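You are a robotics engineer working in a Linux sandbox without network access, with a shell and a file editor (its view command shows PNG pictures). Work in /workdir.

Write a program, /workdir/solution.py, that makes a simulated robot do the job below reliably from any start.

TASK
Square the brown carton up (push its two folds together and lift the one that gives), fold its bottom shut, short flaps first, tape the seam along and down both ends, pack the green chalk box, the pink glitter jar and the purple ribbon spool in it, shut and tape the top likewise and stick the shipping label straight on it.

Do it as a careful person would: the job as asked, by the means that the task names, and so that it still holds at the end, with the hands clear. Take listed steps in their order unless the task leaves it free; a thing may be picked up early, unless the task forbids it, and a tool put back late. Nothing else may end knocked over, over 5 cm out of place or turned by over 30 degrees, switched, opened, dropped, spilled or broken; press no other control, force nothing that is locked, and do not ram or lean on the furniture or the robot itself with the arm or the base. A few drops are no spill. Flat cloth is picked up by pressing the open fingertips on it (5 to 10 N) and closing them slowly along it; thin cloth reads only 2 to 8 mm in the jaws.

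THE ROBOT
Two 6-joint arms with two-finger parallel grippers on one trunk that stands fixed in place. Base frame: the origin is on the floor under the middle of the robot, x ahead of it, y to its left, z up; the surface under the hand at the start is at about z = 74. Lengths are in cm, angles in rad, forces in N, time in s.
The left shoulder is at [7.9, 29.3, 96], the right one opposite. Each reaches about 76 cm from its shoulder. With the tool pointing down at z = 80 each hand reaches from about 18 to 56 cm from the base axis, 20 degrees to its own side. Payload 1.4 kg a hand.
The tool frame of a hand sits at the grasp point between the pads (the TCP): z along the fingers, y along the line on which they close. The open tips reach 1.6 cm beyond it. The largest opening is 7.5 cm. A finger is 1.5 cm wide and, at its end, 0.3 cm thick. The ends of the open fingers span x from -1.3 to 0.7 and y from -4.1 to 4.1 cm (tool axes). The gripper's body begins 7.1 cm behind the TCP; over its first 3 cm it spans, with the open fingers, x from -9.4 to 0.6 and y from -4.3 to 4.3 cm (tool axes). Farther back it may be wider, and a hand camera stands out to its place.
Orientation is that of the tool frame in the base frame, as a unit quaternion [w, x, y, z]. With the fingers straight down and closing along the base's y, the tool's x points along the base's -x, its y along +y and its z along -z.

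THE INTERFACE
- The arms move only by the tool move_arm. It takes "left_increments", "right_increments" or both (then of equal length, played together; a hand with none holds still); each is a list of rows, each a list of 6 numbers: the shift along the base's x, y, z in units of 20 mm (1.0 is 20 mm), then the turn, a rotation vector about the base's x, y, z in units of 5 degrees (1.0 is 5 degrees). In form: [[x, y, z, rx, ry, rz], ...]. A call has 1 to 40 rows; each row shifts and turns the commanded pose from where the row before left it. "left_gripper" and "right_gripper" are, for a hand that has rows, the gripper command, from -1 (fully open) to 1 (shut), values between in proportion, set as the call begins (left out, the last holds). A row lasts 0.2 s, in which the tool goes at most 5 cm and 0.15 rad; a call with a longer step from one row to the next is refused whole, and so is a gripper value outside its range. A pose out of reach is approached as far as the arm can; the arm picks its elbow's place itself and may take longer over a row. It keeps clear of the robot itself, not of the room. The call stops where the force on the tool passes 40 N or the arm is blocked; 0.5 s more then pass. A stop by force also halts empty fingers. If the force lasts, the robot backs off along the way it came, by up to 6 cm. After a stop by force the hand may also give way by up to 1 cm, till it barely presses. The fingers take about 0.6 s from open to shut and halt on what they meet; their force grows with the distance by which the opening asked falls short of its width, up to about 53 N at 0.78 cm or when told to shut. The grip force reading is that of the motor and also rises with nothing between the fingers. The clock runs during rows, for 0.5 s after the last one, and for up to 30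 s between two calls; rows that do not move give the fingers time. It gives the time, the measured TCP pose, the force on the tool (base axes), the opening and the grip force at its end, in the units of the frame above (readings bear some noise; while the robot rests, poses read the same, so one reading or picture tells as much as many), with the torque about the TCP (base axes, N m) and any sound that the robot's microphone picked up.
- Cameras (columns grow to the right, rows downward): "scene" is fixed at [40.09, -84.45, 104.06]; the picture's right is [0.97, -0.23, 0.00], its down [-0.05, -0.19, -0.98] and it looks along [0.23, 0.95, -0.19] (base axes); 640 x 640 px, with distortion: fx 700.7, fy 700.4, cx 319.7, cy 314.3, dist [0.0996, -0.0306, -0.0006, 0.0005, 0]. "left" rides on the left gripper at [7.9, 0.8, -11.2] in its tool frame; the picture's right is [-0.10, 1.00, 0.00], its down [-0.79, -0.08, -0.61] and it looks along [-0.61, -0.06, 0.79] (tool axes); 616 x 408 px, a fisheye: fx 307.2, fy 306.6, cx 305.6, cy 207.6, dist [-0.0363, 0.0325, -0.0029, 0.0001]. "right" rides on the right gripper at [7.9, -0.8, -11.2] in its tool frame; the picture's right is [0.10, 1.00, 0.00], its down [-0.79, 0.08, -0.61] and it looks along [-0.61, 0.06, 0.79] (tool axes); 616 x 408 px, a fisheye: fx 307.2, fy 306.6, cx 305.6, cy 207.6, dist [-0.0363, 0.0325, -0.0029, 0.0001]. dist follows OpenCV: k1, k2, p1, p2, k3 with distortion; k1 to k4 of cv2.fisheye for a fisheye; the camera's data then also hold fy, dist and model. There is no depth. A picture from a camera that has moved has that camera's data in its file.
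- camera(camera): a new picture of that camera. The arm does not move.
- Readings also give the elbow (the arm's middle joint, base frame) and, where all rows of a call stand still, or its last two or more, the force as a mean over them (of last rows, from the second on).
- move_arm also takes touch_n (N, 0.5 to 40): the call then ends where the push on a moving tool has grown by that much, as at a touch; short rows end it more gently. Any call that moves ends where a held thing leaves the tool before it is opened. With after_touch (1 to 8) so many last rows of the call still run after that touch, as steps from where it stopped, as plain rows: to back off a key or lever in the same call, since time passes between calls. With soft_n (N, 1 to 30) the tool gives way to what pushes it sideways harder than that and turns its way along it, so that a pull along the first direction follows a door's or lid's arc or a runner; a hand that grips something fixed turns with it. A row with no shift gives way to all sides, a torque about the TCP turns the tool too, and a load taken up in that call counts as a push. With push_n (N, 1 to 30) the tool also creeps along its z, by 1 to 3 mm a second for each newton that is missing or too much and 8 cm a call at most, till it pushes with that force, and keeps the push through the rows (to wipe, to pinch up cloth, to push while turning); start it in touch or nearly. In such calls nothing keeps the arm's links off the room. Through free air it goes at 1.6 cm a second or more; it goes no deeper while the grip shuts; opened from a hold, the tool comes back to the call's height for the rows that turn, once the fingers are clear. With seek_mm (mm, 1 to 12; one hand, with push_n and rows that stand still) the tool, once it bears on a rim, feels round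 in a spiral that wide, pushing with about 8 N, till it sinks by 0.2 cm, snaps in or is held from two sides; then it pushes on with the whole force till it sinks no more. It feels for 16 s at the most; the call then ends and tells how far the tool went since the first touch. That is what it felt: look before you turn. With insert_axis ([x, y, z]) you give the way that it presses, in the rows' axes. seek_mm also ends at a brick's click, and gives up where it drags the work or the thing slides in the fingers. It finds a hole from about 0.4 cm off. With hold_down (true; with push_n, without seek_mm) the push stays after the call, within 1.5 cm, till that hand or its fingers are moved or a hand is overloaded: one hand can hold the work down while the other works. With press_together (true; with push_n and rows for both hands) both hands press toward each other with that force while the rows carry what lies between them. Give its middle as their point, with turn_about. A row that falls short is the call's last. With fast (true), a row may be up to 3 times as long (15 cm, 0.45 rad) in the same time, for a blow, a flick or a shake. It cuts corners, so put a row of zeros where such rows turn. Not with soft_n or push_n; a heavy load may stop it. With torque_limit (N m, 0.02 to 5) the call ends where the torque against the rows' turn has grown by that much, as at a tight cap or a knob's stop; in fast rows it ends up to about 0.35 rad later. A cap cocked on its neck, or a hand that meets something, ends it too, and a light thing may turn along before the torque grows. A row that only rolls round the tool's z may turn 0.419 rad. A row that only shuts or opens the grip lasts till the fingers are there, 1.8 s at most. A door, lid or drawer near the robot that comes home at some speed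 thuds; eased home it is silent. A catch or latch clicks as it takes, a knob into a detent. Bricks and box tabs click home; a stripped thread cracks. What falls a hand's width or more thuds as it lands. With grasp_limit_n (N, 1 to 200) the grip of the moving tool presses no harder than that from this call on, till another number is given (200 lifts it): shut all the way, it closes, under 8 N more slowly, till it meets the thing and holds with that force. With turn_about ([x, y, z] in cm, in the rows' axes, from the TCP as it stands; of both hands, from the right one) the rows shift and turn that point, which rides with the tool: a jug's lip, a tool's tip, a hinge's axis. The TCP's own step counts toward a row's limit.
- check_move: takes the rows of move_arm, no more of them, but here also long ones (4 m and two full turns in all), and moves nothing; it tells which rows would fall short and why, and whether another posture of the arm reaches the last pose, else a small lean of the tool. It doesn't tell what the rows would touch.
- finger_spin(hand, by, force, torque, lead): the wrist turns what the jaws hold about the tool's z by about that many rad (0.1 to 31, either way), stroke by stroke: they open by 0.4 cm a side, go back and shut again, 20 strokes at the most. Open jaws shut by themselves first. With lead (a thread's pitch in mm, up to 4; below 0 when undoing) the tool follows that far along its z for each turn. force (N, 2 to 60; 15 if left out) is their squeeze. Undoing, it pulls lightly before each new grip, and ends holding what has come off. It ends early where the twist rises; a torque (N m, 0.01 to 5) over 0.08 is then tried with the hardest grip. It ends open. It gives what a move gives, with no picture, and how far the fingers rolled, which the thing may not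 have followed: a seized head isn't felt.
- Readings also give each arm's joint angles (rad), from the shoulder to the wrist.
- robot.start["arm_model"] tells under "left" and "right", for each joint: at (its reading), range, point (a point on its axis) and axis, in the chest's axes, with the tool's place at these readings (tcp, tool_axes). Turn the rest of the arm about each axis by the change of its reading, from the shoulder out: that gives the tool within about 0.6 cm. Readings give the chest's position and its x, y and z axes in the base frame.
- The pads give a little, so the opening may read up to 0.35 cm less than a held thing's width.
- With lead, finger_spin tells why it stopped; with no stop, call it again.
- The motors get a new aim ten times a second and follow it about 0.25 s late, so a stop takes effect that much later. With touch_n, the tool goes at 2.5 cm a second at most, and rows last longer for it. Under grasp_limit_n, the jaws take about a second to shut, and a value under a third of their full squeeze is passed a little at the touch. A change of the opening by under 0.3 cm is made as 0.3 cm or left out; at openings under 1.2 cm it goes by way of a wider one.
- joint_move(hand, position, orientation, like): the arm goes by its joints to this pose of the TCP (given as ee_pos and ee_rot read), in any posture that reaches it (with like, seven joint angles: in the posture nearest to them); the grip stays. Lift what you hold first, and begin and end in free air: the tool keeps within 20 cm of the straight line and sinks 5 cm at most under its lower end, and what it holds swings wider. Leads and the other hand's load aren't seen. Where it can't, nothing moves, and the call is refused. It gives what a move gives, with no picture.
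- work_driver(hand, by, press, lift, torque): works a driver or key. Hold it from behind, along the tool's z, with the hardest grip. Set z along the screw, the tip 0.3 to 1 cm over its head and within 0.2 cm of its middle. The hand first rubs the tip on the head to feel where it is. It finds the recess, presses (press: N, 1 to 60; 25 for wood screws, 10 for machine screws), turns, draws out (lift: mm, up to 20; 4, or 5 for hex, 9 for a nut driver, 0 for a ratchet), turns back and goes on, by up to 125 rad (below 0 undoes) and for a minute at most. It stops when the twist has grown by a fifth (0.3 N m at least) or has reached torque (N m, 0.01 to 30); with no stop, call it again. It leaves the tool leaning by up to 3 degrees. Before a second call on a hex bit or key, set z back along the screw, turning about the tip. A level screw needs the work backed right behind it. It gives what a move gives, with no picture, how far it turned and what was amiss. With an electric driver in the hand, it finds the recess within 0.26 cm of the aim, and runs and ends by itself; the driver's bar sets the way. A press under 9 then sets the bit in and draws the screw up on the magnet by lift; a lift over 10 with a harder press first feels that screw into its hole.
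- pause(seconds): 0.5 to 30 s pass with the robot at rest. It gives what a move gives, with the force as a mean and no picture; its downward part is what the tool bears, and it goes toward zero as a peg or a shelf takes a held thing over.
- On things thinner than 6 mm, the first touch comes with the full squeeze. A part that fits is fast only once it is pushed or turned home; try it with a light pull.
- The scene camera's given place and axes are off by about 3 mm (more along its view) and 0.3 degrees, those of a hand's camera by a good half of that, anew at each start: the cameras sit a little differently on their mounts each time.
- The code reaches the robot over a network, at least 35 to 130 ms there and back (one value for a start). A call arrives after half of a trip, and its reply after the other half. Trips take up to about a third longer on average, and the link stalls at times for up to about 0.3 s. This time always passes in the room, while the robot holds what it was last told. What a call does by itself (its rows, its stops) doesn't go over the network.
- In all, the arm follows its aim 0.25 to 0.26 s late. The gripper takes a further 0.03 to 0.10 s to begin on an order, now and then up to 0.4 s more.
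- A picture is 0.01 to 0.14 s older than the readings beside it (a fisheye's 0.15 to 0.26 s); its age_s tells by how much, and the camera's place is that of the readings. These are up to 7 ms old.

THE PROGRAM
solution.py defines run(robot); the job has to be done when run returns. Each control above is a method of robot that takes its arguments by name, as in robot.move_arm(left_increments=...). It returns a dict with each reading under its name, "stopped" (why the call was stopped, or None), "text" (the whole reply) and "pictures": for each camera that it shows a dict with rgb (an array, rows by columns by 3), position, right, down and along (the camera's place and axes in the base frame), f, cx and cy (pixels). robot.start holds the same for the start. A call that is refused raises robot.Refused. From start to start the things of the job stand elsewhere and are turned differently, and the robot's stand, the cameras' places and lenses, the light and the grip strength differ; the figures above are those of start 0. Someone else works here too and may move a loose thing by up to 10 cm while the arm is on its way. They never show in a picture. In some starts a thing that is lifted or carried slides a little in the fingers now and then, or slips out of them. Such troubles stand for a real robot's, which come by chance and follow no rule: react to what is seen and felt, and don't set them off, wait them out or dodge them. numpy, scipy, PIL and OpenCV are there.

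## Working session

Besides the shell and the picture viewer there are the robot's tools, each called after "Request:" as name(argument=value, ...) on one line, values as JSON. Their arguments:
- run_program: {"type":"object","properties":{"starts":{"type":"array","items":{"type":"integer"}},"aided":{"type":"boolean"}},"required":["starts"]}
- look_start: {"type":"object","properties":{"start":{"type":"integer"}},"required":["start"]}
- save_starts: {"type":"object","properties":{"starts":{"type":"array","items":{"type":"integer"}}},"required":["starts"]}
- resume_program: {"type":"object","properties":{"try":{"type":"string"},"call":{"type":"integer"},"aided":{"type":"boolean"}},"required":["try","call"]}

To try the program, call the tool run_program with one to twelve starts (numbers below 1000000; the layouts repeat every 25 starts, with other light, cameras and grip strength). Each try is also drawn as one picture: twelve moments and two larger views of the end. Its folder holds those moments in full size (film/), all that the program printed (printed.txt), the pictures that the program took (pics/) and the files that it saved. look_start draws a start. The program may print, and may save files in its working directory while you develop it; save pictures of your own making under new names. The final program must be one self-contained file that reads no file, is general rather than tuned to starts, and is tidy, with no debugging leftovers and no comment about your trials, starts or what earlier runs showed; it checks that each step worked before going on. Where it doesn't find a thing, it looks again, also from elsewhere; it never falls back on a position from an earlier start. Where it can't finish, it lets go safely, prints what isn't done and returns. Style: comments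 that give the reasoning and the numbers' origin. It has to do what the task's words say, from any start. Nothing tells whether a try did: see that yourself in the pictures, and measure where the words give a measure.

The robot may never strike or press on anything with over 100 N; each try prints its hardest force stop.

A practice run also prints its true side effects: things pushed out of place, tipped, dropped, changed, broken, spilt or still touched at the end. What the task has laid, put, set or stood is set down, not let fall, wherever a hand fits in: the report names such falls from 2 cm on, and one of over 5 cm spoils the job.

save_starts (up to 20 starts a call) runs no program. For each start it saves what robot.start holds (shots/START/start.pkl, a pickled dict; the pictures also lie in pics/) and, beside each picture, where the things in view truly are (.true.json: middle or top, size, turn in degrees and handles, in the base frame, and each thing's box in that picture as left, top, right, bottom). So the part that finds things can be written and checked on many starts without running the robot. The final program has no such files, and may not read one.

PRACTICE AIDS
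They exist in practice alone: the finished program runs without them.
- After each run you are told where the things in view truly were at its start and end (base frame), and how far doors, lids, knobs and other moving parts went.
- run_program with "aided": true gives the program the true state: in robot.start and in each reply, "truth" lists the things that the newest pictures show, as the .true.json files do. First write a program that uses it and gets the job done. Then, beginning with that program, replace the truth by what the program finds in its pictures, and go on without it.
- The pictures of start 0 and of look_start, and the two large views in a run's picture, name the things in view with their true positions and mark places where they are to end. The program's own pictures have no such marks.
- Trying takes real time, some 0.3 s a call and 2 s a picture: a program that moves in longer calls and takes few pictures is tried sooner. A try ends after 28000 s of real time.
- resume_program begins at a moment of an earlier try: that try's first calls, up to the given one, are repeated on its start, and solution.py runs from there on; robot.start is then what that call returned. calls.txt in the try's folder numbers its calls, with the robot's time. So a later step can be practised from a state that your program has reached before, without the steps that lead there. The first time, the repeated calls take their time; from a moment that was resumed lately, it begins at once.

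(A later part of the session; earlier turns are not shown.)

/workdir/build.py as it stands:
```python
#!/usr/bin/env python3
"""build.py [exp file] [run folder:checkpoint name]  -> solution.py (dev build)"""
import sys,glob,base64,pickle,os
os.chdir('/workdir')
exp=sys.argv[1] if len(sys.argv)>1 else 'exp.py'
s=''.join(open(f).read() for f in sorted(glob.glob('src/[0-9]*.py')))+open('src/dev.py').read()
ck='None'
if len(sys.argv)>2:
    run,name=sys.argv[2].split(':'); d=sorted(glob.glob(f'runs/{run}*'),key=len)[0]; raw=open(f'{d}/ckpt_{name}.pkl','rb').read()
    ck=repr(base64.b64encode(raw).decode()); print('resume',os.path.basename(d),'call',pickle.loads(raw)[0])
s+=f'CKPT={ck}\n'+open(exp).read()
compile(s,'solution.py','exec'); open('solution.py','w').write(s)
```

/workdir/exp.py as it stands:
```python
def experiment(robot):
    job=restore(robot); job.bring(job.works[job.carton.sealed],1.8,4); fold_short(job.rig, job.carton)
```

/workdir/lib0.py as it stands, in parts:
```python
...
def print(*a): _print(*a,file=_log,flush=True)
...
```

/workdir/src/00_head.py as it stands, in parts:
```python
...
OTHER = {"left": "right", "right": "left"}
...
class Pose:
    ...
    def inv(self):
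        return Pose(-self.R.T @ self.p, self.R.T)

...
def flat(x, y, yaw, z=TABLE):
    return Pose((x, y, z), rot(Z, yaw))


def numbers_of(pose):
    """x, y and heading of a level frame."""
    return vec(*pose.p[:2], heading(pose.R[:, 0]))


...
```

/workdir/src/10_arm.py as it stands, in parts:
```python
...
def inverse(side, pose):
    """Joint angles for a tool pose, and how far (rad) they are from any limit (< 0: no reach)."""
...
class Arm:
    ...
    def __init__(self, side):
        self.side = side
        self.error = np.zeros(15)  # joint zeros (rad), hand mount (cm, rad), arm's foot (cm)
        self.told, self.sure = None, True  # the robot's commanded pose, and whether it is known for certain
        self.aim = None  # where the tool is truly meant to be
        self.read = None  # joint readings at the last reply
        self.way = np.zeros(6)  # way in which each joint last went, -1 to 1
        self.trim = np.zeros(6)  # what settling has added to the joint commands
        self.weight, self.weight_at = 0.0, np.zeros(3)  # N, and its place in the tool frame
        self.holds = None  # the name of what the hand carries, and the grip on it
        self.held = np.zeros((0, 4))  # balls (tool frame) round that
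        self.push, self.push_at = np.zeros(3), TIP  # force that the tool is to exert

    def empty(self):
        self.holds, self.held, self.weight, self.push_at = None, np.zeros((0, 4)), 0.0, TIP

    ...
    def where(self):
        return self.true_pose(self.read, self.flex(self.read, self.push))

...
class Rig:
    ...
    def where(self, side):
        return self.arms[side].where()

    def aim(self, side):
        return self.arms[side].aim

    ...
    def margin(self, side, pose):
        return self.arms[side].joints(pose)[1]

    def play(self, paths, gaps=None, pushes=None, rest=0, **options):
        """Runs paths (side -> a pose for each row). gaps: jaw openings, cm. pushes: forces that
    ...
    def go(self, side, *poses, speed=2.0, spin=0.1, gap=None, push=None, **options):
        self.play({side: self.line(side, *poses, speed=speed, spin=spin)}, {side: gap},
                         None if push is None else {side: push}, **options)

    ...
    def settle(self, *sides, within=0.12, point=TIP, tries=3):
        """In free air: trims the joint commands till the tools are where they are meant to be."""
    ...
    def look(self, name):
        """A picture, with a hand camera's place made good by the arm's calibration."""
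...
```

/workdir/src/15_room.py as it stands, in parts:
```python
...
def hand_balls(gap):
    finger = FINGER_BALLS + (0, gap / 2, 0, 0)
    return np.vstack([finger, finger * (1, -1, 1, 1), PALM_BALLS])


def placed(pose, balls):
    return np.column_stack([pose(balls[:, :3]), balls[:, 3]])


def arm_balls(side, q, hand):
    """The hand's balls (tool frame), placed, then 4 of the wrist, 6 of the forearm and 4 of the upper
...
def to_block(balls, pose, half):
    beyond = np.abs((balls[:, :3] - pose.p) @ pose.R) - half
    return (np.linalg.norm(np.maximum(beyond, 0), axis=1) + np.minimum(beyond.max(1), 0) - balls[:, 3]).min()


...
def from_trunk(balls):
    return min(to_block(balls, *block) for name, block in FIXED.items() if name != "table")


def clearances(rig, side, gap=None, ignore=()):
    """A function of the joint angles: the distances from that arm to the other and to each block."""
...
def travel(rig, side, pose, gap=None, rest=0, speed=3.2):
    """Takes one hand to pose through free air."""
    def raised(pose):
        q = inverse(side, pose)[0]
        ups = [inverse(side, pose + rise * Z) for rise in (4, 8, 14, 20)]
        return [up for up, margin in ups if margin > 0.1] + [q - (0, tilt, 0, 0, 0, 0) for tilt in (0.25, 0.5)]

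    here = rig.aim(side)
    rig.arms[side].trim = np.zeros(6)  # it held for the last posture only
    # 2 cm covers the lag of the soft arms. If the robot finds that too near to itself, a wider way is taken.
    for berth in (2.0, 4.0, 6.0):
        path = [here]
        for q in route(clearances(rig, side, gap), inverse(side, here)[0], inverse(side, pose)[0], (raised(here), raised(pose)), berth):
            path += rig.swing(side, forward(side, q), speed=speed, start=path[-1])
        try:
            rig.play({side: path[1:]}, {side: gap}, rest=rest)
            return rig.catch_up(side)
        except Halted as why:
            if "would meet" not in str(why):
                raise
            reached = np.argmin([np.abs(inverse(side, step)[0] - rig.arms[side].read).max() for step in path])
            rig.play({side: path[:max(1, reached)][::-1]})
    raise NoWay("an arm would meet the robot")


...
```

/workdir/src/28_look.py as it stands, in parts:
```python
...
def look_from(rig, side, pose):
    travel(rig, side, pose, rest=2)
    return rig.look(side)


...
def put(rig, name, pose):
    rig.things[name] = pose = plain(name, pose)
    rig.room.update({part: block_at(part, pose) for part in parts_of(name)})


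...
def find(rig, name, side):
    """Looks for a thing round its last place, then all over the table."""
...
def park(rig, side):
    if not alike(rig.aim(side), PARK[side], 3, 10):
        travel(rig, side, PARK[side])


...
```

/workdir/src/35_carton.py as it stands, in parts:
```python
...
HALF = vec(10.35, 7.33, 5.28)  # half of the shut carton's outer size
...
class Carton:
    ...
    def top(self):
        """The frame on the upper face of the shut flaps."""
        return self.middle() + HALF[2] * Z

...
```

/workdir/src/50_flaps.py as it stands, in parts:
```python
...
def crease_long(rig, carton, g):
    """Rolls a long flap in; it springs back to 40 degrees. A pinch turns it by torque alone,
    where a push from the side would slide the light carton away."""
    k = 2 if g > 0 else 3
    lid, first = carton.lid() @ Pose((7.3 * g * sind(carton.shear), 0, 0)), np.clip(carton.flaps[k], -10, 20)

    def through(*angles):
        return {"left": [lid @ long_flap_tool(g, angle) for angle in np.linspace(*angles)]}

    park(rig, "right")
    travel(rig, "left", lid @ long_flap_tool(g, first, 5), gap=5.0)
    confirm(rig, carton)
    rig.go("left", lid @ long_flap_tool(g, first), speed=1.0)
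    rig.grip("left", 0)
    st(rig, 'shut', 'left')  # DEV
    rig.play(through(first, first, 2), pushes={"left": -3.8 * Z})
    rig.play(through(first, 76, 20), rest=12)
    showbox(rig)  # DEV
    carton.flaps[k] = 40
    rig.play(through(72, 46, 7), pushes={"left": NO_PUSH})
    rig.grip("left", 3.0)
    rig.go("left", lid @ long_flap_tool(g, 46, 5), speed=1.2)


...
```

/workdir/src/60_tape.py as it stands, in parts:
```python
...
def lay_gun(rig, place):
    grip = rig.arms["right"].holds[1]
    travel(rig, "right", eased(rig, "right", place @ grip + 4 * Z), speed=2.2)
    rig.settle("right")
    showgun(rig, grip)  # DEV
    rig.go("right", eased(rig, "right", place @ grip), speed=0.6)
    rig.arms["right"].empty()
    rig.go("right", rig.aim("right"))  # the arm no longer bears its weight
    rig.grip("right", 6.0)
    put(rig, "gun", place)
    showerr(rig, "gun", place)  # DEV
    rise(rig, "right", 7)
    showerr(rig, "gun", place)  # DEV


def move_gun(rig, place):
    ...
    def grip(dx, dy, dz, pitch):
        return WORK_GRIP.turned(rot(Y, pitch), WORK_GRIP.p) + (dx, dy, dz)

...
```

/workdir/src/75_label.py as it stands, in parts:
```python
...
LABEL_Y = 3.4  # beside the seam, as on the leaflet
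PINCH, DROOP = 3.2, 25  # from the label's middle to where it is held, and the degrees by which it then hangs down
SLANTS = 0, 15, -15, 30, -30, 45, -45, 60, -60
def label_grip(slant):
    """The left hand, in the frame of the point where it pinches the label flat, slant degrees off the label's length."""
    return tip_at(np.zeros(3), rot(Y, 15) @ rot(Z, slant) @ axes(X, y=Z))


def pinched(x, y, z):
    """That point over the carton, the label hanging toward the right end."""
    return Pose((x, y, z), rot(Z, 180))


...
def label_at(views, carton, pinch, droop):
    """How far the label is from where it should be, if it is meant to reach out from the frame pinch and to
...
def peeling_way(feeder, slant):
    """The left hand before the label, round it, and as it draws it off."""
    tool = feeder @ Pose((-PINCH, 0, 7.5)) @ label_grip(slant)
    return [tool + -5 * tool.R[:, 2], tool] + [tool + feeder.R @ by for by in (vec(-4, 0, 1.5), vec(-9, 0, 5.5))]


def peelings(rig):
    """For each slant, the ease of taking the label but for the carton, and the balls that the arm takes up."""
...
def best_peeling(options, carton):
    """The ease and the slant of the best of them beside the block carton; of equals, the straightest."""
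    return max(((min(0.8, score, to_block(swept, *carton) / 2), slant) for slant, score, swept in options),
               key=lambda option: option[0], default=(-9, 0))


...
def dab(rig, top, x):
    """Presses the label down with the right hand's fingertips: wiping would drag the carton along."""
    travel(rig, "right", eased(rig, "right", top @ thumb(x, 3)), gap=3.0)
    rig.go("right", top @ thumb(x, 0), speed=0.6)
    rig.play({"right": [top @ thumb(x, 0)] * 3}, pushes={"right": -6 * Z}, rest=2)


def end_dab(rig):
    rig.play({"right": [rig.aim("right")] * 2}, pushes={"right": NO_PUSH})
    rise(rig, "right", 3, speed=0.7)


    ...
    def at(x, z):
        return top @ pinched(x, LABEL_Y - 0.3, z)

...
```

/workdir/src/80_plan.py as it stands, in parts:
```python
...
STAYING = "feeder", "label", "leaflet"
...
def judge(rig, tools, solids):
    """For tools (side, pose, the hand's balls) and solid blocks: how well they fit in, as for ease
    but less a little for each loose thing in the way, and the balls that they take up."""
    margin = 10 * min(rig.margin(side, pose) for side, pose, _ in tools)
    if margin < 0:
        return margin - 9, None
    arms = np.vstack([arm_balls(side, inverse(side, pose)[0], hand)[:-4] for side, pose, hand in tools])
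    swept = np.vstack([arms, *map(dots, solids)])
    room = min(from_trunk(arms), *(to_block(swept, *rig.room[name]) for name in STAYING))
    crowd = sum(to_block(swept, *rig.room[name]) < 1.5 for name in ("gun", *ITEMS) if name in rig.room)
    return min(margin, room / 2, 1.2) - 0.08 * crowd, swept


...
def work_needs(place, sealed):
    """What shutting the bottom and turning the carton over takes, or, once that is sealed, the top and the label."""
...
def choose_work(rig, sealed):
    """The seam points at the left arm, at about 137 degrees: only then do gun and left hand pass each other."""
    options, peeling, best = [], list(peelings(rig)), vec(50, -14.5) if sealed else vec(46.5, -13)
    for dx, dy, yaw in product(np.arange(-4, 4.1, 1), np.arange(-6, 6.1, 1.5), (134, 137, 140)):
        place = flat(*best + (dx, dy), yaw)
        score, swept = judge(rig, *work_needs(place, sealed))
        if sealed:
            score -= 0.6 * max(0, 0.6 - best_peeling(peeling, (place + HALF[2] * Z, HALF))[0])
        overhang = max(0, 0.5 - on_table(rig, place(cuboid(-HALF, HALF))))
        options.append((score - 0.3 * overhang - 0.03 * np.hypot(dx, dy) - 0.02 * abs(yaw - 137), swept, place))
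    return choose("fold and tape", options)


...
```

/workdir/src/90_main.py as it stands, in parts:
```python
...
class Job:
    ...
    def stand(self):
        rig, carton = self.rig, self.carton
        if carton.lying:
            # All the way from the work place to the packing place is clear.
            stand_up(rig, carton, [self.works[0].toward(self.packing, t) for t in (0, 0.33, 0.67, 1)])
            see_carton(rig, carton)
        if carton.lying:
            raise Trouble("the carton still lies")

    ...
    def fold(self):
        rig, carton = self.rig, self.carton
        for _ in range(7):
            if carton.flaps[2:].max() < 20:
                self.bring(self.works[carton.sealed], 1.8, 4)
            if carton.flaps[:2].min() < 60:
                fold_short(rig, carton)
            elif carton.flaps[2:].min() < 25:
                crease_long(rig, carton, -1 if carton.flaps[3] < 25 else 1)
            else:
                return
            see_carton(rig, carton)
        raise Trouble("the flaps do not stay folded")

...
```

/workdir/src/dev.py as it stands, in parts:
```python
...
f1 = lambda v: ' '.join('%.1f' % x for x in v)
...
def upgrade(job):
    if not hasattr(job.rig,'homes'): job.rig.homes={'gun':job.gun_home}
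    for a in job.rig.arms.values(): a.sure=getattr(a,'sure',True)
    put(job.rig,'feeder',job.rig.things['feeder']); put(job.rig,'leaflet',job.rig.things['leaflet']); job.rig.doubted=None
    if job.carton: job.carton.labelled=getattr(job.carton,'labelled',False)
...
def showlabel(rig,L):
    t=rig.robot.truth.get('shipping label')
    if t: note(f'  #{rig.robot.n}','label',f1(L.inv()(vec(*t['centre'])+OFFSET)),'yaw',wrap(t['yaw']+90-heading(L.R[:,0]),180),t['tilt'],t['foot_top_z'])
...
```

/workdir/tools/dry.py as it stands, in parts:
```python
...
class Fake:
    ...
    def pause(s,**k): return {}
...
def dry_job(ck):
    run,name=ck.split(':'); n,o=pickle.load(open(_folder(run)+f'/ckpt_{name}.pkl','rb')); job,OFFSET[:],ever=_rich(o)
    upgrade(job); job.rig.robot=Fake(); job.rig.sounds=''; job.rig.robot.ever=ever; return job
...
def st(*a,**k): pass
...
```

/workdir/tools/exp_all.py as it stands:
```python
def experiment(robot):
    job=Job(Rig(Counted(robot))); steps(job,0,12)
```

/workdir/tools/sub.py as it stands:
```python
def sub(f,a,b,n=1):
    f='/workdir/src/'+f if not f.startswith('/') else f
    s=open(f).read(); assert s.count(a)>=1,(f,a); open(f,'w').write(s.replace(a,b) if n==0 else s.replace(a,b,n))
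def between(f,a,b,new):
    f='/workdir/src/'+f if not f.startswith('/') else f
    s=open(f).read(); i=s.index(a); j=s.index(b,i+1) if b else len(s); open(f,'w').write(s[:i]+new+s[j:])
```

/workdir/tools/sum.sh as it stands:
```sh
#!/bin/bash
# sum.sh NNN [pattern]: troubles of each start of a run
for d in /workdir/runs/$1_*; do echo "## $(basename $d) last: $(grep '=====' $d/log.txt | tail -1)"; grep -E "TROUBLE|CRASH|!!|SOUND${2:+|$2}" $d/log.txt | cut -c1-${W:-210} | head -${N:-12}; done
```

```bash
cd /workdir && cat src/75_label.py; cat > /tmp/a.py <<'EOF'
exec(open('/workdir/tools/dry.py').read())
job=dry_job('104_start149:8'); rig=job.rig; peeling=list(peelings(rig))
for x,y,yaw in product((46,47,48,49),(-19,-20.5,-22,-23.5),(137,)):
    place=flat(x,y,yaw); tools,solids=work_needs(place,True)
    B=[arm_balls(s,inverse(s,p)[0],h)[:-4] for s,p,h in tools]; A=np.vstack(B)
    print(x,y,yaw,'m %.2f'%min(rig.margin(s,p) for s,p,h in tools),'trunk',f1([from_trunk(B[k]) for k in (3,13,16)]),' '.join('%s %.1f'%(n,to_block(A,*rig.room[n])) for n in STAYING),'peel %.2f'%best_peeling(peeling,(place+HALF[2]*Z,HALF))[0])
EOF
python3 /tmp/a.py; N=8 tools/sum.sh 095 | grep -A4 124 | cut -c1-200
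```

```text
# ---------------------------------------------------------------- the label

LABEL_Y = 3.4  # beside the seam, as on the leaflet
PINCH, DROOP = 3.2, 25  # from the label's middle to where it is held, and the degrees by which it then hangs down
SLANTS = 0, 15, -15, 30, -30, 45, -45, 60, -60


def label_grip(slant):
    """The left hand, in the frame of the point where it pinches the label flat, slant degrees off the label's length."""
    return tip_at(np.zeros(3), rot(Y, 15) @ rot(Z, slant) @ axes(X, y=Z))


def pinched(x, y, z):
    """That point over the carton, the label hanging toward the right end."""
    return Pose((x, y, z), rot(Z, 180))


def thumb(x, z):
    return tip_at(vec(x, LABEL_Y, z), aslant(150, 30), EDGE)


def label_at(views, carton, pinch, droop):
    """How far the label is from where it should be, if it is meant to reach out from the frame pinch and to
    droop so many degrees: a pose in that frame, or None if it is not there. In the arms' shadow it is as
    grey as the table, so only that part of it counts which is seen against the carton."""
    def model(x, y, yaw):
        return [((pinch @ Pose((x, y, 0), rot(Z, yaw) @ rot(Y, droop)))(LABEL * (1, 1, 0) + PINCH * X), "paper")]

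    for view in views:
        outline = cv2.convexHull(view.project(carton.middle()(cuboid(0.4 - HALF, HALF - 0.4))).astype(np.int32))
        within = cv2.fillConvexPoly(np.zeros_like(view.hidden), outline, 1) > view.hidden
        view.tints["paper"] = within * np.clip(3 - 16 * np.linalg.norm(view.chroma, axis=2), -1, 1).astype(np.float32)
    (x, y, yaw), quality = fit(patches_of(views, pinch(PINCH * X), 9), model, [np.zeros(3)], vec(1, 1, 8))
    note("  label seen", x, y, yaw, quality)  # DEV
    return Pose((x, y, 0), rot(Z, yaw)) if quality > 0.6 and np.hypot(x, y) < 4 else None


def peeling_way(feeder, slant):
    """The left hand before the label, round it, and as it draws it off."""
    tool = feeder @ Pose((-PINCH, 0, 7.5)) @ label_grip(slant)
    return [tool + -5 * tool.R[:, 2], tool] + [tool + feeder.R @ by for by in (vec(-4, 0, 1.5), vec(-9, 0, 5.5))]


def peelings(rig):
    """For each slant, the ease of taking the label but for the carton, and the balls that the arm takes up."""
    for slant in SLANTS:
        way = peeling_way(rig.things["feeder"], slant)
        if min(rig.margin("left", pose) for pose in way) > 0:
            yield (slant, ease(rig, "left", way, 2.5, [*rig.room, "other arm"]),
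                   np.vstack([arm_balls("left", inverse("left", pose)[0], hand_balls(2.5)) for pose in way]))


def best_peeling(options, carton):
    """The ease and the slant of the best of them beside the block carton; of equals, the straightest."""
    return max(((min(0.8, score, to_block(swept, *carton) / 2), slant) for slant, score, swept in options),
               key=lambda option: option[0], default=(-9, 0))


def take_label(rig):
    """Pinches the end that stands out over the feeder's peeling edge, and draws the label off."""
    park(rig, "right")
    feeder = find(rig, "feeder", "left")
    slant = best_peeling(peelings(rig), rig.room["carton"])[1]
    before, around, *off = peeling_way(feeder, slant)
    travel(rig, "left", before, gap=2.5)
    rig.settle("left")
    rig.go("left", around, speed=0.8, rest=2)
    rig.grip("left", 0)
    st(rig, f'label {slant}', 'left'); showlabel(rig, rig.things["feeder"])  # DEV
    arm = rig.arms["left"]
    arm.holds = "label", label_grip(slant)
    arm.held = placed(label_grip(slant).inv(), np.array([(2.5, 0, -1, 3.5), (5.5, 0, -3, 3.5)]))
    rig.go("left", *off, speed=0.5)


def dab(rig, top, x):
    """Presses the label down with the right hand's fingertips: wiping would drag the carton along."""
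    travel(rig, "right", eased(rig, "right", top @ thumb(x, 3)), gap=3.0)
    rig.go("right", top @ thumb(x, 0), speed=0.6)
    rig.play({"right": [top @ thumb(x, 0)] * 3}, pushes={"right": -6 * Z}, rest=2)


def end_dab(rig):
    rig.play({"right": [rig.aim("right")] * 2}, pushes={"right": NO_PUSH})
    rise(rig, "right", 3, speed=0.7)


def lay_label(rig, carton):
    """Lays the label's hanging end on the carton, pins it with the right hand and lets go of the other end."""
    top, arm = carton.top(), rig.arms["left"]
    grip = arm.holds[1]

    def at(x, z):
        return top @ pinched(x, LABEL_Y - 0.3, z)

    travel(rig, "left", at(2.8, 7) @ grip)
    rig.settle("left")
    confirm(rig, carton)
    views = islice(outlooks(rig, "right", top(vec(-1, LABEL_Y, 4)), (26, 33), (20, 40), ["carton"]), 3)
    off = next(filter(None, (label_at([view], carton, at(2.8, 7), DROOP) for view in views)), None)
    showlabel(rig, top)  # DEV
    if not off:
        arm.empty()
        raise Trouble("the label is not in the fingers")
    if not alike(off, Pose(), 0.8, 3):  # more than the measure's own error
        grip = off.inv() @ grip
        rig.go("left", at(2.8, 7) @ grip, speed=0.5)
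    confirm(rig, carton)
    rig.go("left", at(2.8, 3.5) @ grip, at(3.1, 1.2) @ grip, speed=0.45, rest=2)
    showlabel(rig, top)  # DEV
    arm.empty()
    carton.labelled = True
    dab(rig, top, -3.5)
    rig.grip("left", 1.5)
    rig.go("left", at(8, 2) @ grip, speed=0.5)
    rig.go("left", at(11, 8) @ grip)
    end_dab(rig)
    park(rig, "left")


def press_label(rig, carton):
    for x in (0, 3.5):
        dab(rig, carton.top(), x)
        end_dab(rig)
    showlabel(rig, carton.top())  # DEV
    views = see_carton(rig, carton)
    off = label_at(views, carton, carton.top() @ pinched(PINCH, LABEL_Y, 0), 0)
    if not off:
        carton.labelled = False
        raise Trouble("the label is not on the carton")
    if not alike(off, Pose(), 3, 7):
        print("The label sticks, but not straight.")
46 -19 137 m 0.18 trunk 1.0 1.9 -0.2 feeder -1.6 label 1.0 leaflet 4.7 peel 0.80
46 -20.5 137 m 0.13 trunk 1.1 0.5 -0.1 feeder -0.4 label 2.5 leaflet 4.5 peel 0.80
46 -22 137 m 0.07 trunk 1.2 -1.0 -0.0 feeder 1.1 label 3.9 leaflet 4.3 peel 0.80
46 -23.5 137 m -0.04 trunk 1.2 -2.4 0.1 feeder 2.5 label 5.4 leaflet 4.1 peel 0.80
47 -19 137 m 0.19 trunk 1.8 2.0 0.6 feeder -1.7 label 0.8 leaflet 3.9 peel 0.80
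47 -20.5 137 m 0.14 trunk 1.9 0.6 0.7 feeder -0.5 label 2.3 leaflet 3.6 peel 0.80
47 -22 137 m 0.03 trunk 2.0 -0.9 0.8 feeder 0.9 label 3.8 leaflet 3.4 peel 0.80
47 -23.5 137 m -0.09 trunk 2.1 -2.3 0.8 feeder 2.4 label 5.3 leaflet 3.2 peel 0.80
48 -19 137 m 0.20 trunk 2.7 2.1 1.4 feeder -1.7 label 0.7 leaflet 3.0 peel 0.80
48 -20.5 137 m 0.09 trunk 2.8 0.7 1.5 feeder -0.7 label 2.2 leaflet 2.8 peel 0.80
48 -22 137 m -0.03 trunk 2.9 -0.7 1.6 feeder 0.8 label 3.7 leaflet 2.5 peel 0.80
48 -23.5 137 m -0.15 trunk 3.0 -2.1 1.7 feeder 2.3 label 5.2 leaflet 2.3 peel 0.80
49 -19 137 m 0.14 trunk 3.6 2.2 2.2 feeder -1.7 label 0.6 leaflet 2.1 peel 0.80
49 -20.5 137 m 0.03 trunk 3.7 0.8 2.3 feeder -0.8 label 2.1 leaflet 1.9 peel 0.80
49 -22 137 m -0.09 trunk 3.8 -0.6 2.4 feeder 0.7 label 3.5 leaflet 1.7 peel 0.80
49 -23.5 137 m -0.21 trunk 3.9 -1.9 2.5 feeder 2.1 label 5.0 leaflet 1.5 peel 0.80
## 095_start124 last: ===== 12 END
TROUBLE stopped in row 3 (left hand): the held thing left the tool; the commanded pose is now the measured one ['pack_item:take_item(rig, "left", name, PACKING_LEA', 'take_item:rise(rig, side, 6)', 'r
```

```bash
cd /workdir && cat > /tmp/e.py <<'EOF'
exec(open('/workdir/tools/sub.py').read())
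sub('80_plan.py','''    room = min(from_trunk(arms), *(to_block(swept, *rig.room[name]) for name in STAYING))
''','''    room = min(to_block(swept, *rig.room[name]) for name in STAYING)
    room = min(from_trunk(arms), max(room, (room + 1) / 2))  # a thing may be grazed; the robot refuses to graze itself
''')
sub('50_flaps.py','np.clip(carton.flaps[k], -10, 20)','np.clip(carton.flaps[k], -10, 30)')
sub('50_flaps.py','''    rig.play(through(first, 76, 20), rest=12)
''','''    with suppress(Halted):  # near its body the robot may deny the last few degrees
        rig.play(through(first, 76, 20))
    rig.robot.pause(seconds=2.5)
''')
sub('90_main.py','''            elif carton.flaps[2:].min() < 25:
                crease_long(rig, carton, -1 if carton.flaps[3] < 25 else 1)''','''            elif carton.flaps[2:].min() < 30:  # the open fingers reach over the edge of one that leans so far
                crease_long(rig, carton, -1 if carton.flaps[3] < 30 else 1)''')
sub('90_main.py','''        rig, carton = self.rig, self.carton
        park(rig, "left")
        move_gun(rig, self.stage)''','''        rig, carton = self.rig, self.carton
        self.fold()  # a failed try may have bent a flap back
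        park(rig, "left")
        move_gun(rig, self.stage)''')
EOF
python3 /tmp/e.py; sed -n 109,114p src/dev.py | cut -c1-250; grep -h "seen\b" runs/104_start1{08,09,31,32,36,06,49}/log.txt | grep -v label | cut -c1-170 | grep " [34][05] *[0-9]*\]\|[ \[][234][05]\. " | head -24; grep -h "label" runs/104_start106/log.txt runs/104_start109/log.txt | sed -n '1,40p' | cut -c1-150
```

```text
    return out
def showpivots(rig,pose):
    if not rig.robot.truth: return
    b=true_box(rig); T={'left':vec(-1.3,-2.3,1.6),'right':vec(0.7,-2.3,1.6)}
    note(f'  #{rig.robot.n} z %.1f'%pose.p[2],'box',f1(pose.inv()(b.p)),'yaw %.0f'%wrap(heading(b.R[:,0])-heading(pose.R[:,0]),180),'tilt %.0f'%heading((pose.R.T@b.R[:,2])[[2,1]]),
         *[f'{s[0]} in box {f1(b.inv()(rig.where(s)(T[s])))} lag {f1(pose.R.T@rig.lag(s,T[s]))}' for s in SIDES])
===== 10 stick the label on
#634 label 60 l tip 45.5 22.1 81.8 lag -0.1 0.3 0.3 (1 0 0) F (-1 0 1) g 0.32
  #634 label -0.4 0.3 7.7 yaw 0.54 0 [81.5, 81.9]
  label seen -3.99 1.86 10.82 0.96
  label seen -3.7 1.66 11.08 0.94
  label seen -3.34 1.49 12.55 0.92
  #646 label 3.9 0.9 5.8 yaw 11.19 25 [88.3, 92.4]
  ERR 647 left [0.002, 0.074, -0.143, 0.074] lay_label
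  #649 label -2.6 5.4 1.5 yaw -0.81 20 [84.4, 87.8]
  #669 label -2.0 5.6 0.0 yaw 1.19 0 [84.5, 84.7]
  label seen 2.09 -2.55 1.91 0.96
===== 10 stick the label on
#623 label -30 l tip 65.1 10.7 82.5 lag 0.3 -0.1 1.0 (-1 -1 0) F (-3 1 2) g 0.0
  #623 label 0.5 0.2 7.5 yaw -0.73 0 [81.4, 81.6]
  label seen -8.0 5.0 32.0 0.0
  label seen -8.0 5.0 32.0 0.0
  #632 label 5.5 -33.0 -3.1 yaw 64.39 0 [81.4, 81.6]
TROUBLE the label is not in the fingers ['lay_label:raise Trouble("the label is not in the f']
#651 label -30 l tip 65.0 10.4 82.4 lag 0.1 -0.5 0.9 (0 -1 0) F (-4 2 3) g 0.0
  #651 label 0.4 0.2 7.5 yaw -0.05 0 [81.4, 81.6]
  label seen -8.0 5.0 32.0 0.0
  label seen -8.0 5.0 32.0 0.0
  #661 label 5.6 -33.0 -3.1 yaw 64.58 0 [81.4, 81.6]
TROUBLE the label is not in the fingers ['lay_label:raise Trouble("the label is not in the f']
#680 label -30 l tip 64.8 10.1 81.8 lag -0.1 -0.7 0.3 (0 0 -1) F (-4 1 2) g 0.0
  #680 label 0.6 0.2 8.0 yaw 1.64 4 [81.5, 82.6]
  label seen 0.55 -0.05 3.03 0.95
  #688 label -0.5 2.9 5.2 yaw 2.48 25 [87.8, 91.8]
  #691 label -0.1 2.9 0.7 yaw -0.52 9 [84.5, 86.2]
  #710 label 0.1 3.0 -0.1 yaw -0.52 0 [84.5, 84.5]
  label seen -0.14 0.49 -0.45 0.93
```

```bash
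cd /workdir && for s in 106 131; do sed -n '/===== 10/,/===== 11/p' runs/104_start$s/log.txt | cut -c1-170 | head -24; done; cat > /tmp/a.py <<'EOF'
exec(open('/workdir/tools/dry.py').read())
for ck in ('104_start106:10','104_start131:10'):
  job=dry_job(ck); rig=job.rig; c=job.carton; top=c.top()
  print(numbers_of(c.place),numbers_of(rig.things['feeder']))
  P={s:(e,b) for s,e,b in peelings(rig)}
  for slant in SLANTS:
    way=peeling_way(rig.things['feeder'],slant); lay=[top@pinched(x,LABEL_Y-0.3,z)@label_grip(slant) for x,z in ((2.8,7),(3.1,1.2),(8,2),(11,8))]
    print(slant,'peel m',f1([10*rig.margin('left',p) for p in way]),'ease',slant in P and '%.1f box %.1f'%(P[slant][0],to_block(P[slant][1],*rig.room['carton'])),'| lay m',f1([10*rig.margin('left',p) for p in lay]),'trunk',f1([from_trunk(arm_balls('left',inverse('left',p)[0],hand_balls(0))[:-4]) for p in lay]))
EOF
python3 /tmp/a.py
```

```text
===== 10 stick the label on
  sees feeder [ 48.7  20.8 -17.5] 0.73 2
  ERR 629 left [-0.001, -0.011, 0.028, -0.127] travel
#634 label 60 l tip 45.5 22.1 81.8 lag -0.1 0.3 0.3 (1 0 0) F (-1 0 1) g 0.32
  #634 label -0.4 0.3 7.7 yaw 0.54 0 [81.5, 81.9]
  confirm [-0.1  0.  -0.2] 0.94 0.93
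  label seen -3.99 1.86 10.82 0.96
  label seen -3.7 1.66 11.08 0.94
  label seen -3.34 1.49 12.55 0.92
  #646 label 3.9 0.9 5.8 yaw 11.19 25 [88.3, 92.4]
  !! margin 646 left -0.01 [ 1.2  1.6  0.2  0.2  2.9 -1.3]
  ERR 647 left [0.002, 0.074, -0.143, 0.074] lay_label
  confirm [-0.1  0.  -0.2] 0.94 0.93
  !! margin 648 left -0.02 [ 1.2  1.6  0.2  0.1  2.9 -1.3]
  #649 label -2.6 5.4 1.5 yaw -0.81 20 [84.4, 87.8]
  catch up 658 left False [-0.3  0.2 -0.3] [0.1 0.4 0.3]
  #669 label -2.0 5.6 0.0 yaw 1.19 0 [84.5, 84.7]
  #674 SEE 49.6 -16.0 137.2 S sh -1 (90 90 90 90) q 0.83 | err 0.1 0.1 -0.1 1 wall 90.6 B -,-,-,90 T 90,91,90,90
  label seen 2.09 -2.55 1.91 0.96
CKPT 11 674 1348.7
===== 11 put the gun back
===== 10 stick the label on
  sees feeder [ 48.8  20.8 -16. ] 0.81 2
#653 label 45 l tip 45.9 21.8 82.0 lag 0.2 0.1 0.5 (-1 -2 1) F (-2 0 3) g 0.02
  #653 label -0.9 0.0 7.9 yaw -0.97 1 [81.5, 82.4]
  confirm [-0.   0.2 -0.6] 0.9 0.88
  label seen 0.03 0.67 -4.26 0.94
  #661 label 0.1 3.1 5.7 yaw -1.58 26 [88.2, 92.3]
  !! margin 661 left -0.16 [ 1.2  1.5  0.2  0.7  2.9 -0.9]
  ERR 662 left [0.002, 0.047, -0.134, 0.064] lay_label
  confirm [-0.1  0.1 -1.2] 0.93 0.92
  !! margin 663 left -0.16 [ 1.2  1.5  0.2  0.7  2.9 -0.9]
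  #664 label 1.3 2.9 1.2 yaw 2.42 16 [84.5, 87.1]
  ERR 668 left [0.001, 0.082, -0.135, 0.039] grip
  !! margin 668 left -0.11 [ 1.2  1.6  0.2  0.6  2.9 -0.9]
  STOP 670 row 4 (row 4: the arm would meet the other arm; short by 1.1 cm and 0.0 rad)
TROUBLE row 4 (row 4: the arm would meet the other arm; short by 1.1 cm and 0.0 rad) ['lay_label:rig.go("left", at(11, 8) @ grip)']
  catch up 674 left False [-0.2  0.   1. ] [ 0.1 -0.1  1.3]
  #681 SEE 48.2 -17.0 138.9 S sh -3 (90 90 90 90) q 0.85 | err 0.0 0.1 -0.1 -0 wall 88.6 B -,-,-,- T 90,90,90,90
  #691 label 1.5 3.1 -0.1 yaw 2.15 0 [84.5, 84.6]
  #696 SEE 48.2 -17.1 138.7 S sh -3 (90 90 90 90) q 0.83 | err 0.1 0.0 -0.1 -0 wall 88.6 B -,-,-,- T 90,90,90,90
  label seen -1.36 -0.01 3.81 0.93
CKPT 11 696 1367.8
===== 11 put the gun back
[ 49.6 -16.1 137.8] [ 48.1  21.2 -16. ]
0 peel m -5.8 -3.2 -5.0 -6.8 ease False | lay m 5.9 5.9 5.2 6.1 trunk 8.6 5.9 2.9 5.5
15 peel m -3.3 -1.9 -3.2 -3.3 ease False | lay m 6.3 6.3 6.5 6.6 trunk 7.5 4.6 1.7 4.9
-15 peel m -5.0 -3.1 -4.7 -5.8 ease False | lay m 5.7 5.6 4.5 5.8 trunk 10.5 8.1 4.9 6.7
30 peel m 0.5 0.3 -0.4 0.6 ease False | lay m 5.9 5.9 5.5 5.2 trunk 7.1 4.4 1.5 4.7
-30 peel m -0.4 -1.0 -1.8 -0.4 ease False | lay m 5.4 5.4 4.4 5.4 trunk 12.4 11.2 7.9 8.7
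45 peel m 2.3 3.3 3.1 2.4 ease 0.9 box 13.2 | lay m 3.1 3.1 2.8 2.5 trunk 7.9 5.3 2.5 4.8
-45 peel m -3.5 1.4 -0.2 -5.0 ease False | lay m 5.1 5.1 5.1 5.0 trunk 12.5 12.1 11.6 10.7
60 peel m 0.6 1.1 0.8 0.6 ease 0.6 box 5.9 | lay m -3.6 -3.4 -0.6 0.4 trunk 4.2 1.6 1.9 4.5
-60 peel m -3.6 -10.5 -6.3 -2.8 ease False | lay m 4.1 4.1 4.0 3.9 trunk 12.3 12.2 12.3 12.0
[ 49.2 -16.7 141.6] [ 46.9  20.9 -14.7]
0 peel m -7.0 -4.1 -6.2 -9.4 ease False | lay m 5.9 5.9 5.6 6.1 trunk 8.1 5.3 2.2 5.2
15 peel m -3.4 -2.3 -3.6 -3.4 ease False | lay m 6.3 6.3 6.5 6.7 trunk 7.3 4.3 1.3 4.9
-15 peel m -7.2 -4.5 -6.7 -11.1 ease False | lay m 5.6 5.6 4.6 5.7 trunk 9.7 7.2 3.9 6.0
30 peel m 1.3 0.4 -0.0 1.3 ease False | lay m 5.0 5.0 4.5 4.2 trunk 7.3 4.3 1.4 4.5
-30 peel m -2.8 -2.7 -4.1 -3.8 ease False | lay m 5.4 5.4 4.1 5.5 trunk 12.1 10.1 6.6 7.6
45 peel m 1.6 2.8 2.3 1.5 ease 1.5 box 13.0 | lay m 1.2 1.3 2.0 1.8 trunk 7.1 5.7 3.0 4.5
-45 peel m -2.1 1.3 0.9 -2.9 ease False | lay m 5.2 5.2 4.4 5.2 trunk 12.5 12.1 10.1 10.1
60 peel m 0.9 0.7 0.6 1.0 ease 0.6 box 5.6 | lay m -10.2 -10.0 -8.1 -6.8 trunk 4.3 1.9 1.8 3.7
-60 peel m -3.9 -8.0 -8.1 -3.0 ease False | lay m 5.0 5.0 5.0 5.0 trunk 12.3 12.1 12.2 11.5
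```

```bash
cd /workdir && cat > /tmp/e.py <<'EOF'
exec(open('/workdir/tools/sub.py').read())
sub('75_label.py','SLANTS = 0, 15, -15, 30, -30, 45, -45, 60, -60','SLANTS = 0, 15, -15, 30, -30, 38, 45, -45, 52, -60')
between('75_label.py','def best_peeling','def dab(','''def best_peeling(rig, options, place):
    """The ease and the slant of the best of them beside the carton at place, on which the same grip
    must lay the label; of equals, the straightest."""
    laying = place @ pinched(PINCH, LABEL_Y, 2 * HALF[2] + 4)
    return max(((min(0.8, score, to_block(swept, place + HALF[2] * Z, HALF) / 2, 4 * rig.margin("left", laying @ label_grip(slant))), slant)
                for slant, score, swept in options), key=lambda option: option[0], default=(-9, 0))


def take_label(rig, carton):
    """Pinches the end that stands out over the feeder's peeling edge, and draws the label off."""
    park(rig, "right")
    feeder = find(rig, "feeder", "left")
    slant = best_peeling(rig, peelings(rig), carton.place)[1]
    before, around, *off = peeling_way(feeder, slant)
    travel(rig, "left", before, gap=3.8)
    rig.settle("left")
    rig.go("left", around, speed=0.8, rest=2)
    rig.settle("left", within=0.4)
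    rig.grip("left", 0)
    st(rig, f'label {slant}', 'left'); showlabel(rig, rig.things["feeder"])  # DEV
    arm = rig.arms["left"]
    arm.holds = "label", label_grip(slant)
    arm.held = placed(label_grip(slant).inv(), np.array([(2.5, 0, -1, 3.5), (5.5, 0, -3, 3.5)]))
    rig.go("left", *off, speed=0.5)


''')
sub('75_label.py','''    off = next(filter(None, (label_at([view], carton, at(2.8, 7), DROOP) for view in views)), None)''','''    off = next(filter(None, (label_at([view], carton, rig.where("left") @ grip.inv(), DROOP) for view in views)), None)''')
sub('75_label.py','''    rig.go("left", at(11, 8) @ grip)
    end_dab(rig)
''','''    end_dab(rig)
''')
sub('80_plan.py','best_peeling(peeling, (place + HALF[2] * Z, HALF))','best_peeling(rig, peeling, place)')
sub('90_main.py','take_label(rig)','take_label(rig, carton)')
EOF
python3 /tmp/e.py; cat > /tmp/a.py <<'EOF'
exec(open('/workdir/tools/dry.py').read())
import time
done=set()
for run in sorted(glob.glob('/workdir/runs/104_start*')+glob.glob('/workdir/runs/098_start*')+glob.glob('/workdir/runs/095_start*')+glob.glob('/workdir/runs/093_start*'),reverse=True):
    k=int(run.split('start')[1])%25
    if k in done or not os.path.exists(run+'/ckpt_2.pkl'): continue
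    done.add(k)
    old=dry_job(os.path.basename(run)+':2').works[1]
    job=dry_job(os.path.basename(run)+':1'); rig=job.rig
    if k==10: put(rig,'leaflet',flat(64.6,-17.8,-15.4))
    L=[]; note=lambda *a: L.append(a); t=time.time()
    w,_=choose_work(rig,True)
    print(k,f1(numbers_of(old)),'->',f1(numbers_of(w)),'%.2f'%L[-1][-1],'peel %.2f %d'%best_peeling(rig,peelings(rig),w),'%.1fs'%(time.time()-t))
EOF
python3 /tmp/a.py | sort -n
```

```text
0 50.0 -17.5 137.0 -> 50.0 -17.5 137.0 1.11 peel 0.80 0 3.8s
1 50.0 -16.0 137.0 -> 50.0 -16.0 137.0 1.16 peel 0.80 -15 4.2s
2 51.0 -16.0 137.0 -> 51.0 -16.0 137.0 1.15 peel 0.80 0 4.5s
3 50.0 -14.5 137.0 -> 50.0 -14.5 137.0 1.20 peel 0.80 0 4.7s
4 50.0 -16.0 137.0 -> 50.0 -16.0 137.0 1.16 peel 0.80 15 4.0s
5 51.0 -17.5 137.0 -> 50.0 -19.0 134.0 0.99 peel 0.57 -60 4.0s
6 50.0 -16.0 137.0 -> 50.0 -16.0 137.0 1.16 peel 0.80 45 3.9s
7 50.0 -14.5 137.0 -> 50.0 -14.5 137.0 1.20 peel 0.80 -15 4.0s
8 49.0 -19.0 137.0 -> 49.0 -19.0 137.0 0.96 peel 0.80 0 4.8s
9 50.0 -14.5 137.0 -> 50.0 -14.5 137.0 1.12 peel 0.80 -30 4.5s
10 50.0 -17.5 137.0 -> 47.0 -14.5 134.0 0.12 peel 0.80 -30 4.1s
11 50.0 -16.0 137.0 -> 50.0 -16.0 137.0 1.15 peel 0.80 -15 4.8s
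12 50.0 -14.5 137.0 -> 50.0 -14.5 137.0 1.20 peel 0.80 0 4.3s
13 51.0 -16.0 137.0 -> 51.0 -16.0 137.0 1.15 peel 0.80 0 3.9s
14 48.0 -20.5 134.0 -> 48.0 -20.5 134.0 0.44 peel 0.80 0 3.7s
15 48.0 -20.5 137.0 -> 47.0 -20.5 134.0 0.19 peel 0.80 -15 4.3s
16 50.0 -14.5 137.0 -> 50.0 -14.5 137.0 1.20 peel 0.80 38 4.2s
17 50.0 -14.5 137.0 -> 50.0 -14.5 137.0 1.20 peel 0.80 0 4.2s
18 49.0 -14.5 140.0 -> 47.0 -20.5 137.0 0.08 peel 0.80 -30 3.6s
19 49.0 -19.0 134.0 -> 49.0 -19.0 134.0 0.96 peel 0.80 15 4.2s
20 50.0 -14.5 137.0 -> 50.0 -14.5 137.0 1.20 peel 0.80 0 4.5s
21 52.0 -16.0 137.0 -> 52.0 -16.0 137.0 1.12 peel 0.59 -60 4.1s
22 50.0 -13.0 137.0 -> 50.0 -14.5 140.0 1.01 peel 0.61 -45 4.2s
23 50.0 -14.5 137.0 -> 50.0 -14.5 137.0 1.20 peel 0.80 0 4.7s
24 46.0 -20.5 137.0 -> 47.0 -20.5 137.0 -0.17 peel 0.80 30 4.3s
```

```bash
cd /workdir && grep -n -B3 -A3 "would meet the other" runs/104_start149/log.txt | sed 's/z (.*wall//' | cut -c1-230 | head -30; grep -n "for side in SIDES:$\|for side, g.*:$" -A1 src/[3-7]*.py | grep travel | cut -c1-150; grep -h "TROUBLE\|STOP" runs/104_start132/log.txt | cut -c1-260
```

```text
96-  #184 SEE 45.5 -15.6 136.1 S sh 2 (5 0 0 0) q 0.96 | err 0.2 0.1 0.0 2 wall 86.1 B 0,0,0,-3 T 0,0,1,-
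97-CKPT 4 184 390.9
98-===== 4 fold its bottom
99:  STOP 185 row 15 (row 15: the arm would meet the other arm; short by 0.9 cm and 0.035 rad)
100:  STOP 187 row 15 (row 15: the arm would meet the other arm; short by 1.4 cm and 0.052 rad)
101:  STOP 189 row 15 (row 15: the arm would meet the other arm; short by 2.0 cm and 0.07 rad)
102-TROUBLE an arm would meet the robot ['fold_short:travel(rig, side, eased(rig, side, at(si', 'travel:raise NoWay("an arm would meet the robot']
103-  catch up 192 left False [ 0.5 -0.5 -0.3] [-0.1 -0.4  0.2]
104-  #199 SEE 45.5 -15.5 135.3 S sh 2 (-5 0 0 0) q 0.95 | err 0.1 0.2 0.0 2 wall 86.1 B 0,0,0,-3 T 0,0,1,1
src/38_square.py-71-        travel(rig, side, eased(rig, side, now @ grip + 4 * Z), gap=0)
src/38_square.py-120-        travel(rig, side, flat_carton @ fold_tool(side, x[side], 3.5), gap=gap)
src/40_box.py-134-        travel(rig, side, first @ pivot_grip(side, lying, 3), gap=4.0)
src/50_flaps.py-54-        travel(rig, side, eased(rig, side, at(side, 0, 2) + (9.4 - 5.4 * cosd(first[side])) * Z), gap=6.0)
TROUBLE the ribbon spool is not to be found ['survey:take_stock(rig, views)', 'take_stock:find(rig, name, "left")', 'find:raise Trouble(f"the {name} is not to be ']
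  STOP 769 row 1 (row 1: the arm can't take that pose from this posture; short by 0.0 cm and 0.07 rad)
TROUBLE row 1 (row 1: the arm can't take that pose from this posture; short by 0.0 cm and 0.07 rad) ['move_gun:lay_gun(rig, place)', 'lay_gun:rig.grip("right", 6.0)', 'grip:self.send({side: [self.arms[side].told] ']
  STOP 770 stopped in row 2 (right hand): the force on the tool passed its limit at 40 N (the readings are from after the stop); the commanded pose is 
```

```bash
cd /workdir && cat > /tmp/e.py <<'EOF'
exec(open('/workdir/tools/sub.py').read())
sub('15_room.py','''    here = rig.aim(side)
    rig.arms[side].trim''','''    here, other = rig.aim(side), rig.arms[OTHER[side]]
    if other.aim is other.outlook and clearances(rig, side, gap)(inverse(side, pose)[0])[1] < 2:
        park(rig, other.side)
    rig.arms[side].trim''')
sub('28_look.py','''    travel(rig, side, pose, rest=2)
    return rig.look(side)''','''    travel(rig, side, pose, rest=2)
    rig.arms[side].outlook = rig.aim(side)
    return rig.look(side)''')
sub('10_arm.py','''        self.read = None  #''','''        self.outlook = None  # the last aim that was only for a picture, and may be given up
        self.read = None  #''')
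sub('dev.py',"a.sure=getattr(a,'sure',True)","a.sure=getattr(a,'sure',True); a.outlook=None")
EOF
python3 /tmp/e.py; sed -n '/===== 11/,$p' runs/104_start132/log.txt | cut -c1-200; sed -n '765,773p' runs/104_start132/calls.txt | cut -c1-200; grep -n "ribbon spool" runs/104_start132/log.txt | head -5 | cut -c1-100
```

```text
===== 11 put the gun back
  sees gun [ 54.1 -62.8  25.2] 0.73 2
  hover 754 gun [0.3 0.2 0.3] 0.76
      err -0.6 -0.1 yaw 0.5
  hover 760 gun [0.4 1.2 2.3] 0.82
      err -0.8 0.5 yaw 2.8
#761 gun r tip 34.2 -68.4 75.0 lag 0.0 -0.1 -0.1 (0 0 0) F (-2 4 2) g 2.18
    gun centre off -0.7 0.0 -0.4 yaw 25.0 tilt 4
    gun centre off -0.4 -0.0 -0.4 yaw -3.0 tilt 8
  STOP 769 row 1 (row 1: the arm can't take that pose from this posture; short by 0.0 cm and 0.07 rad)
TROUBLE row 1 (row 1: the arm can't take that pose from this posture; short by 0.0 cm and 0.07 rad) ['move_gun:lay_gun(rig, place)', 'lay_gun:rig.grip("right", 6.0)', 'grip:self.send({side: [self.arms
  STOP 770 stopped in row 2 (right hand): the force on the tool passed its limit at 40 N (the readings are from after the stop); the commanded pose is 
  #778 SEE 50.4 -15.5 138.4 S sh 3 (90 90 90 90) q 0.81 | err 0.8 0.3 -0.1 0 wall 89.5 B -,-,-,90 T 90,90,90,90
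  sees gun None 0.0 2
  sees gun None 0.0 3
  sees gun None 0.0 4
  sees gun [ 78.6 -50.8  -2.9] 0.61 11
  hover 813 gun [-0.5  0.3  1.2] 0.73
      err 0.2 -0.0 yaw 0.3
  hover 819 gun [0.9 1.  2. ] 0.71
      err -0.5 0.5 yaw 2.3
#820 gun r tip 57.3 -46.6 74.8 lag -0.2 -0.1 -0.3 (0 0 0) F (1 0 3) g 2.18
    gun centre off 0.5 -0.0 0.3 yaw -2.0 tilt 1
    gun centre off 0.5 0.0 0.4 yaw -2.0 tilt 0
      err 0.1 -0.0 yaw -0.1
      err 0.1 -0.0 yaw -0.1
  sees gun [ 77.9 -49.7  -2.9] 0.71 2
CKPT 12 834 1681.6
===== 12 END
765 1566.3 s move_arm
766 1567.3 s move_arm
767 1569.3 s move_arm
768 1570.1 s move_arm
769 1572.0 s move_arm
770 1573.0 s move_arm
771 1574.4 s move_arm
772 1575.6 s move_arm
773 1578.9 s move_arm
8:  sees ribbon spool [50.3 34.3  0. ] 0.39 20
9:  sees ribbon spool None 0.0 10
10:TROUBLE the ribbon spool is not to be found ['survey:take_stock(rig, views)', 'take_stock:find(ri
17:  sees ribbon spool [52.7 34.9  0. ] 0.55 20
229:  hover 532 ribbon spool [ 0.9 -0.1  0. ] 0.68
```

```bash
cd /workdir && cat > /tmp/e.py <<'EOF'
exec(open('/workdir/tools/sub.py').read())
sub('60_tape.py','''    rig.arms["right"].empty()
    rig.go("right", rig.aim("right"))  # the arm no longer bears its weight
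    rig.grip("right", 6.0)
    put(rig, "gun", place)
''','''    rig.arms["right"].empty()
    put(rig, "gun", place)
    rig.go("right", rig.aim("right"))  # the arm no longer bears its weight
    rig.grip("right", 6.0)
''')
EOF
python3 /tmp/e.py; cp tools/exp_all.py exp.py; ./build.py; LAST=12 python3 tools/dryrun.py 104_start129:1 2>&1 | cut -c1-150 | tail -32
```

```text
-- tape its bottom 795
   gun grip -19.0 3.4 2.5 10 eased by 0
  dry#142 roll:124  r m=0.62 arm=-0.3
  dry#143 roll:124  r m=0.63 arm=-0.2 l m=0.44 arm=-0.3
  dry#144 roll:124  r m=0.64 arm=-0.0 l m=0.44 arm=-0.1
  dry#145 roll:124  r m=0.64 arm=0.2 l m=0.44 arm=0.1
  dry#146 roll:124  l m=0.44 arm=0.3
  dry#155 roll:124  l e=[0.0, -0.06, -0.05, -0.11]
  dry#156 roll:124  l e=[0.0, -0.06, -0.05, -0.11]
-- turn it over 1261
-- pack it 1478
  moves chalk box left [32. 32. 80.] [30. 32.  0.] 3
-- fold its top 2013
  dry#265 fold_short:66  l m=0.98 arm=0.2 r m=0.58 arm=0.4
  dry#266 fold_short:66  l m=1.00 arm=-0.9 r m=0.58 arm=-0.1
  dry#267 fold_short:66  l m=0.90 arm=-1.2 r m=0.63 arm=-0.3
  dry#268 fold_short:82  r m=0.60 arm=-1.1
  dry#269 fold_short:83  r m=0.34 arm=-0.4
-- tape its top 2344
   gun grip -19.0 3.4 2.5 10 eased by 0
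  dry#326 roll:124  r m=0.42 arm=-0.3
  dry#327 roll:124  r m=0.42 arm=-0.2 l m=0.45 arm=-0.3
  dry#328 roll:124  r m=0.43 arm=-0.0 l m=0.45 arm=-0.1
  dry#329 roll:124  r m=0.43 arm=0.3 l m=0.45 arm=0.1
  dry#330 roll:124  r m=0.44 arm=0.5 l m=0.45 arm=0.3
  dry#339 roll:124  l e=[0.0, -0.07, -0.05, -0.12]
  dry#340 roll:124  l e=[0.0, -0.07, -0.05, -0.12]
-- stick the label on 2815
  dry#358 take_label:78  l m=0.32 feeder=-6.4 label=-3.7
-- put the gun back 3068
   gun grip -21.5 3.4 2.5 10 eased by 0
time 47 rows 3165
```

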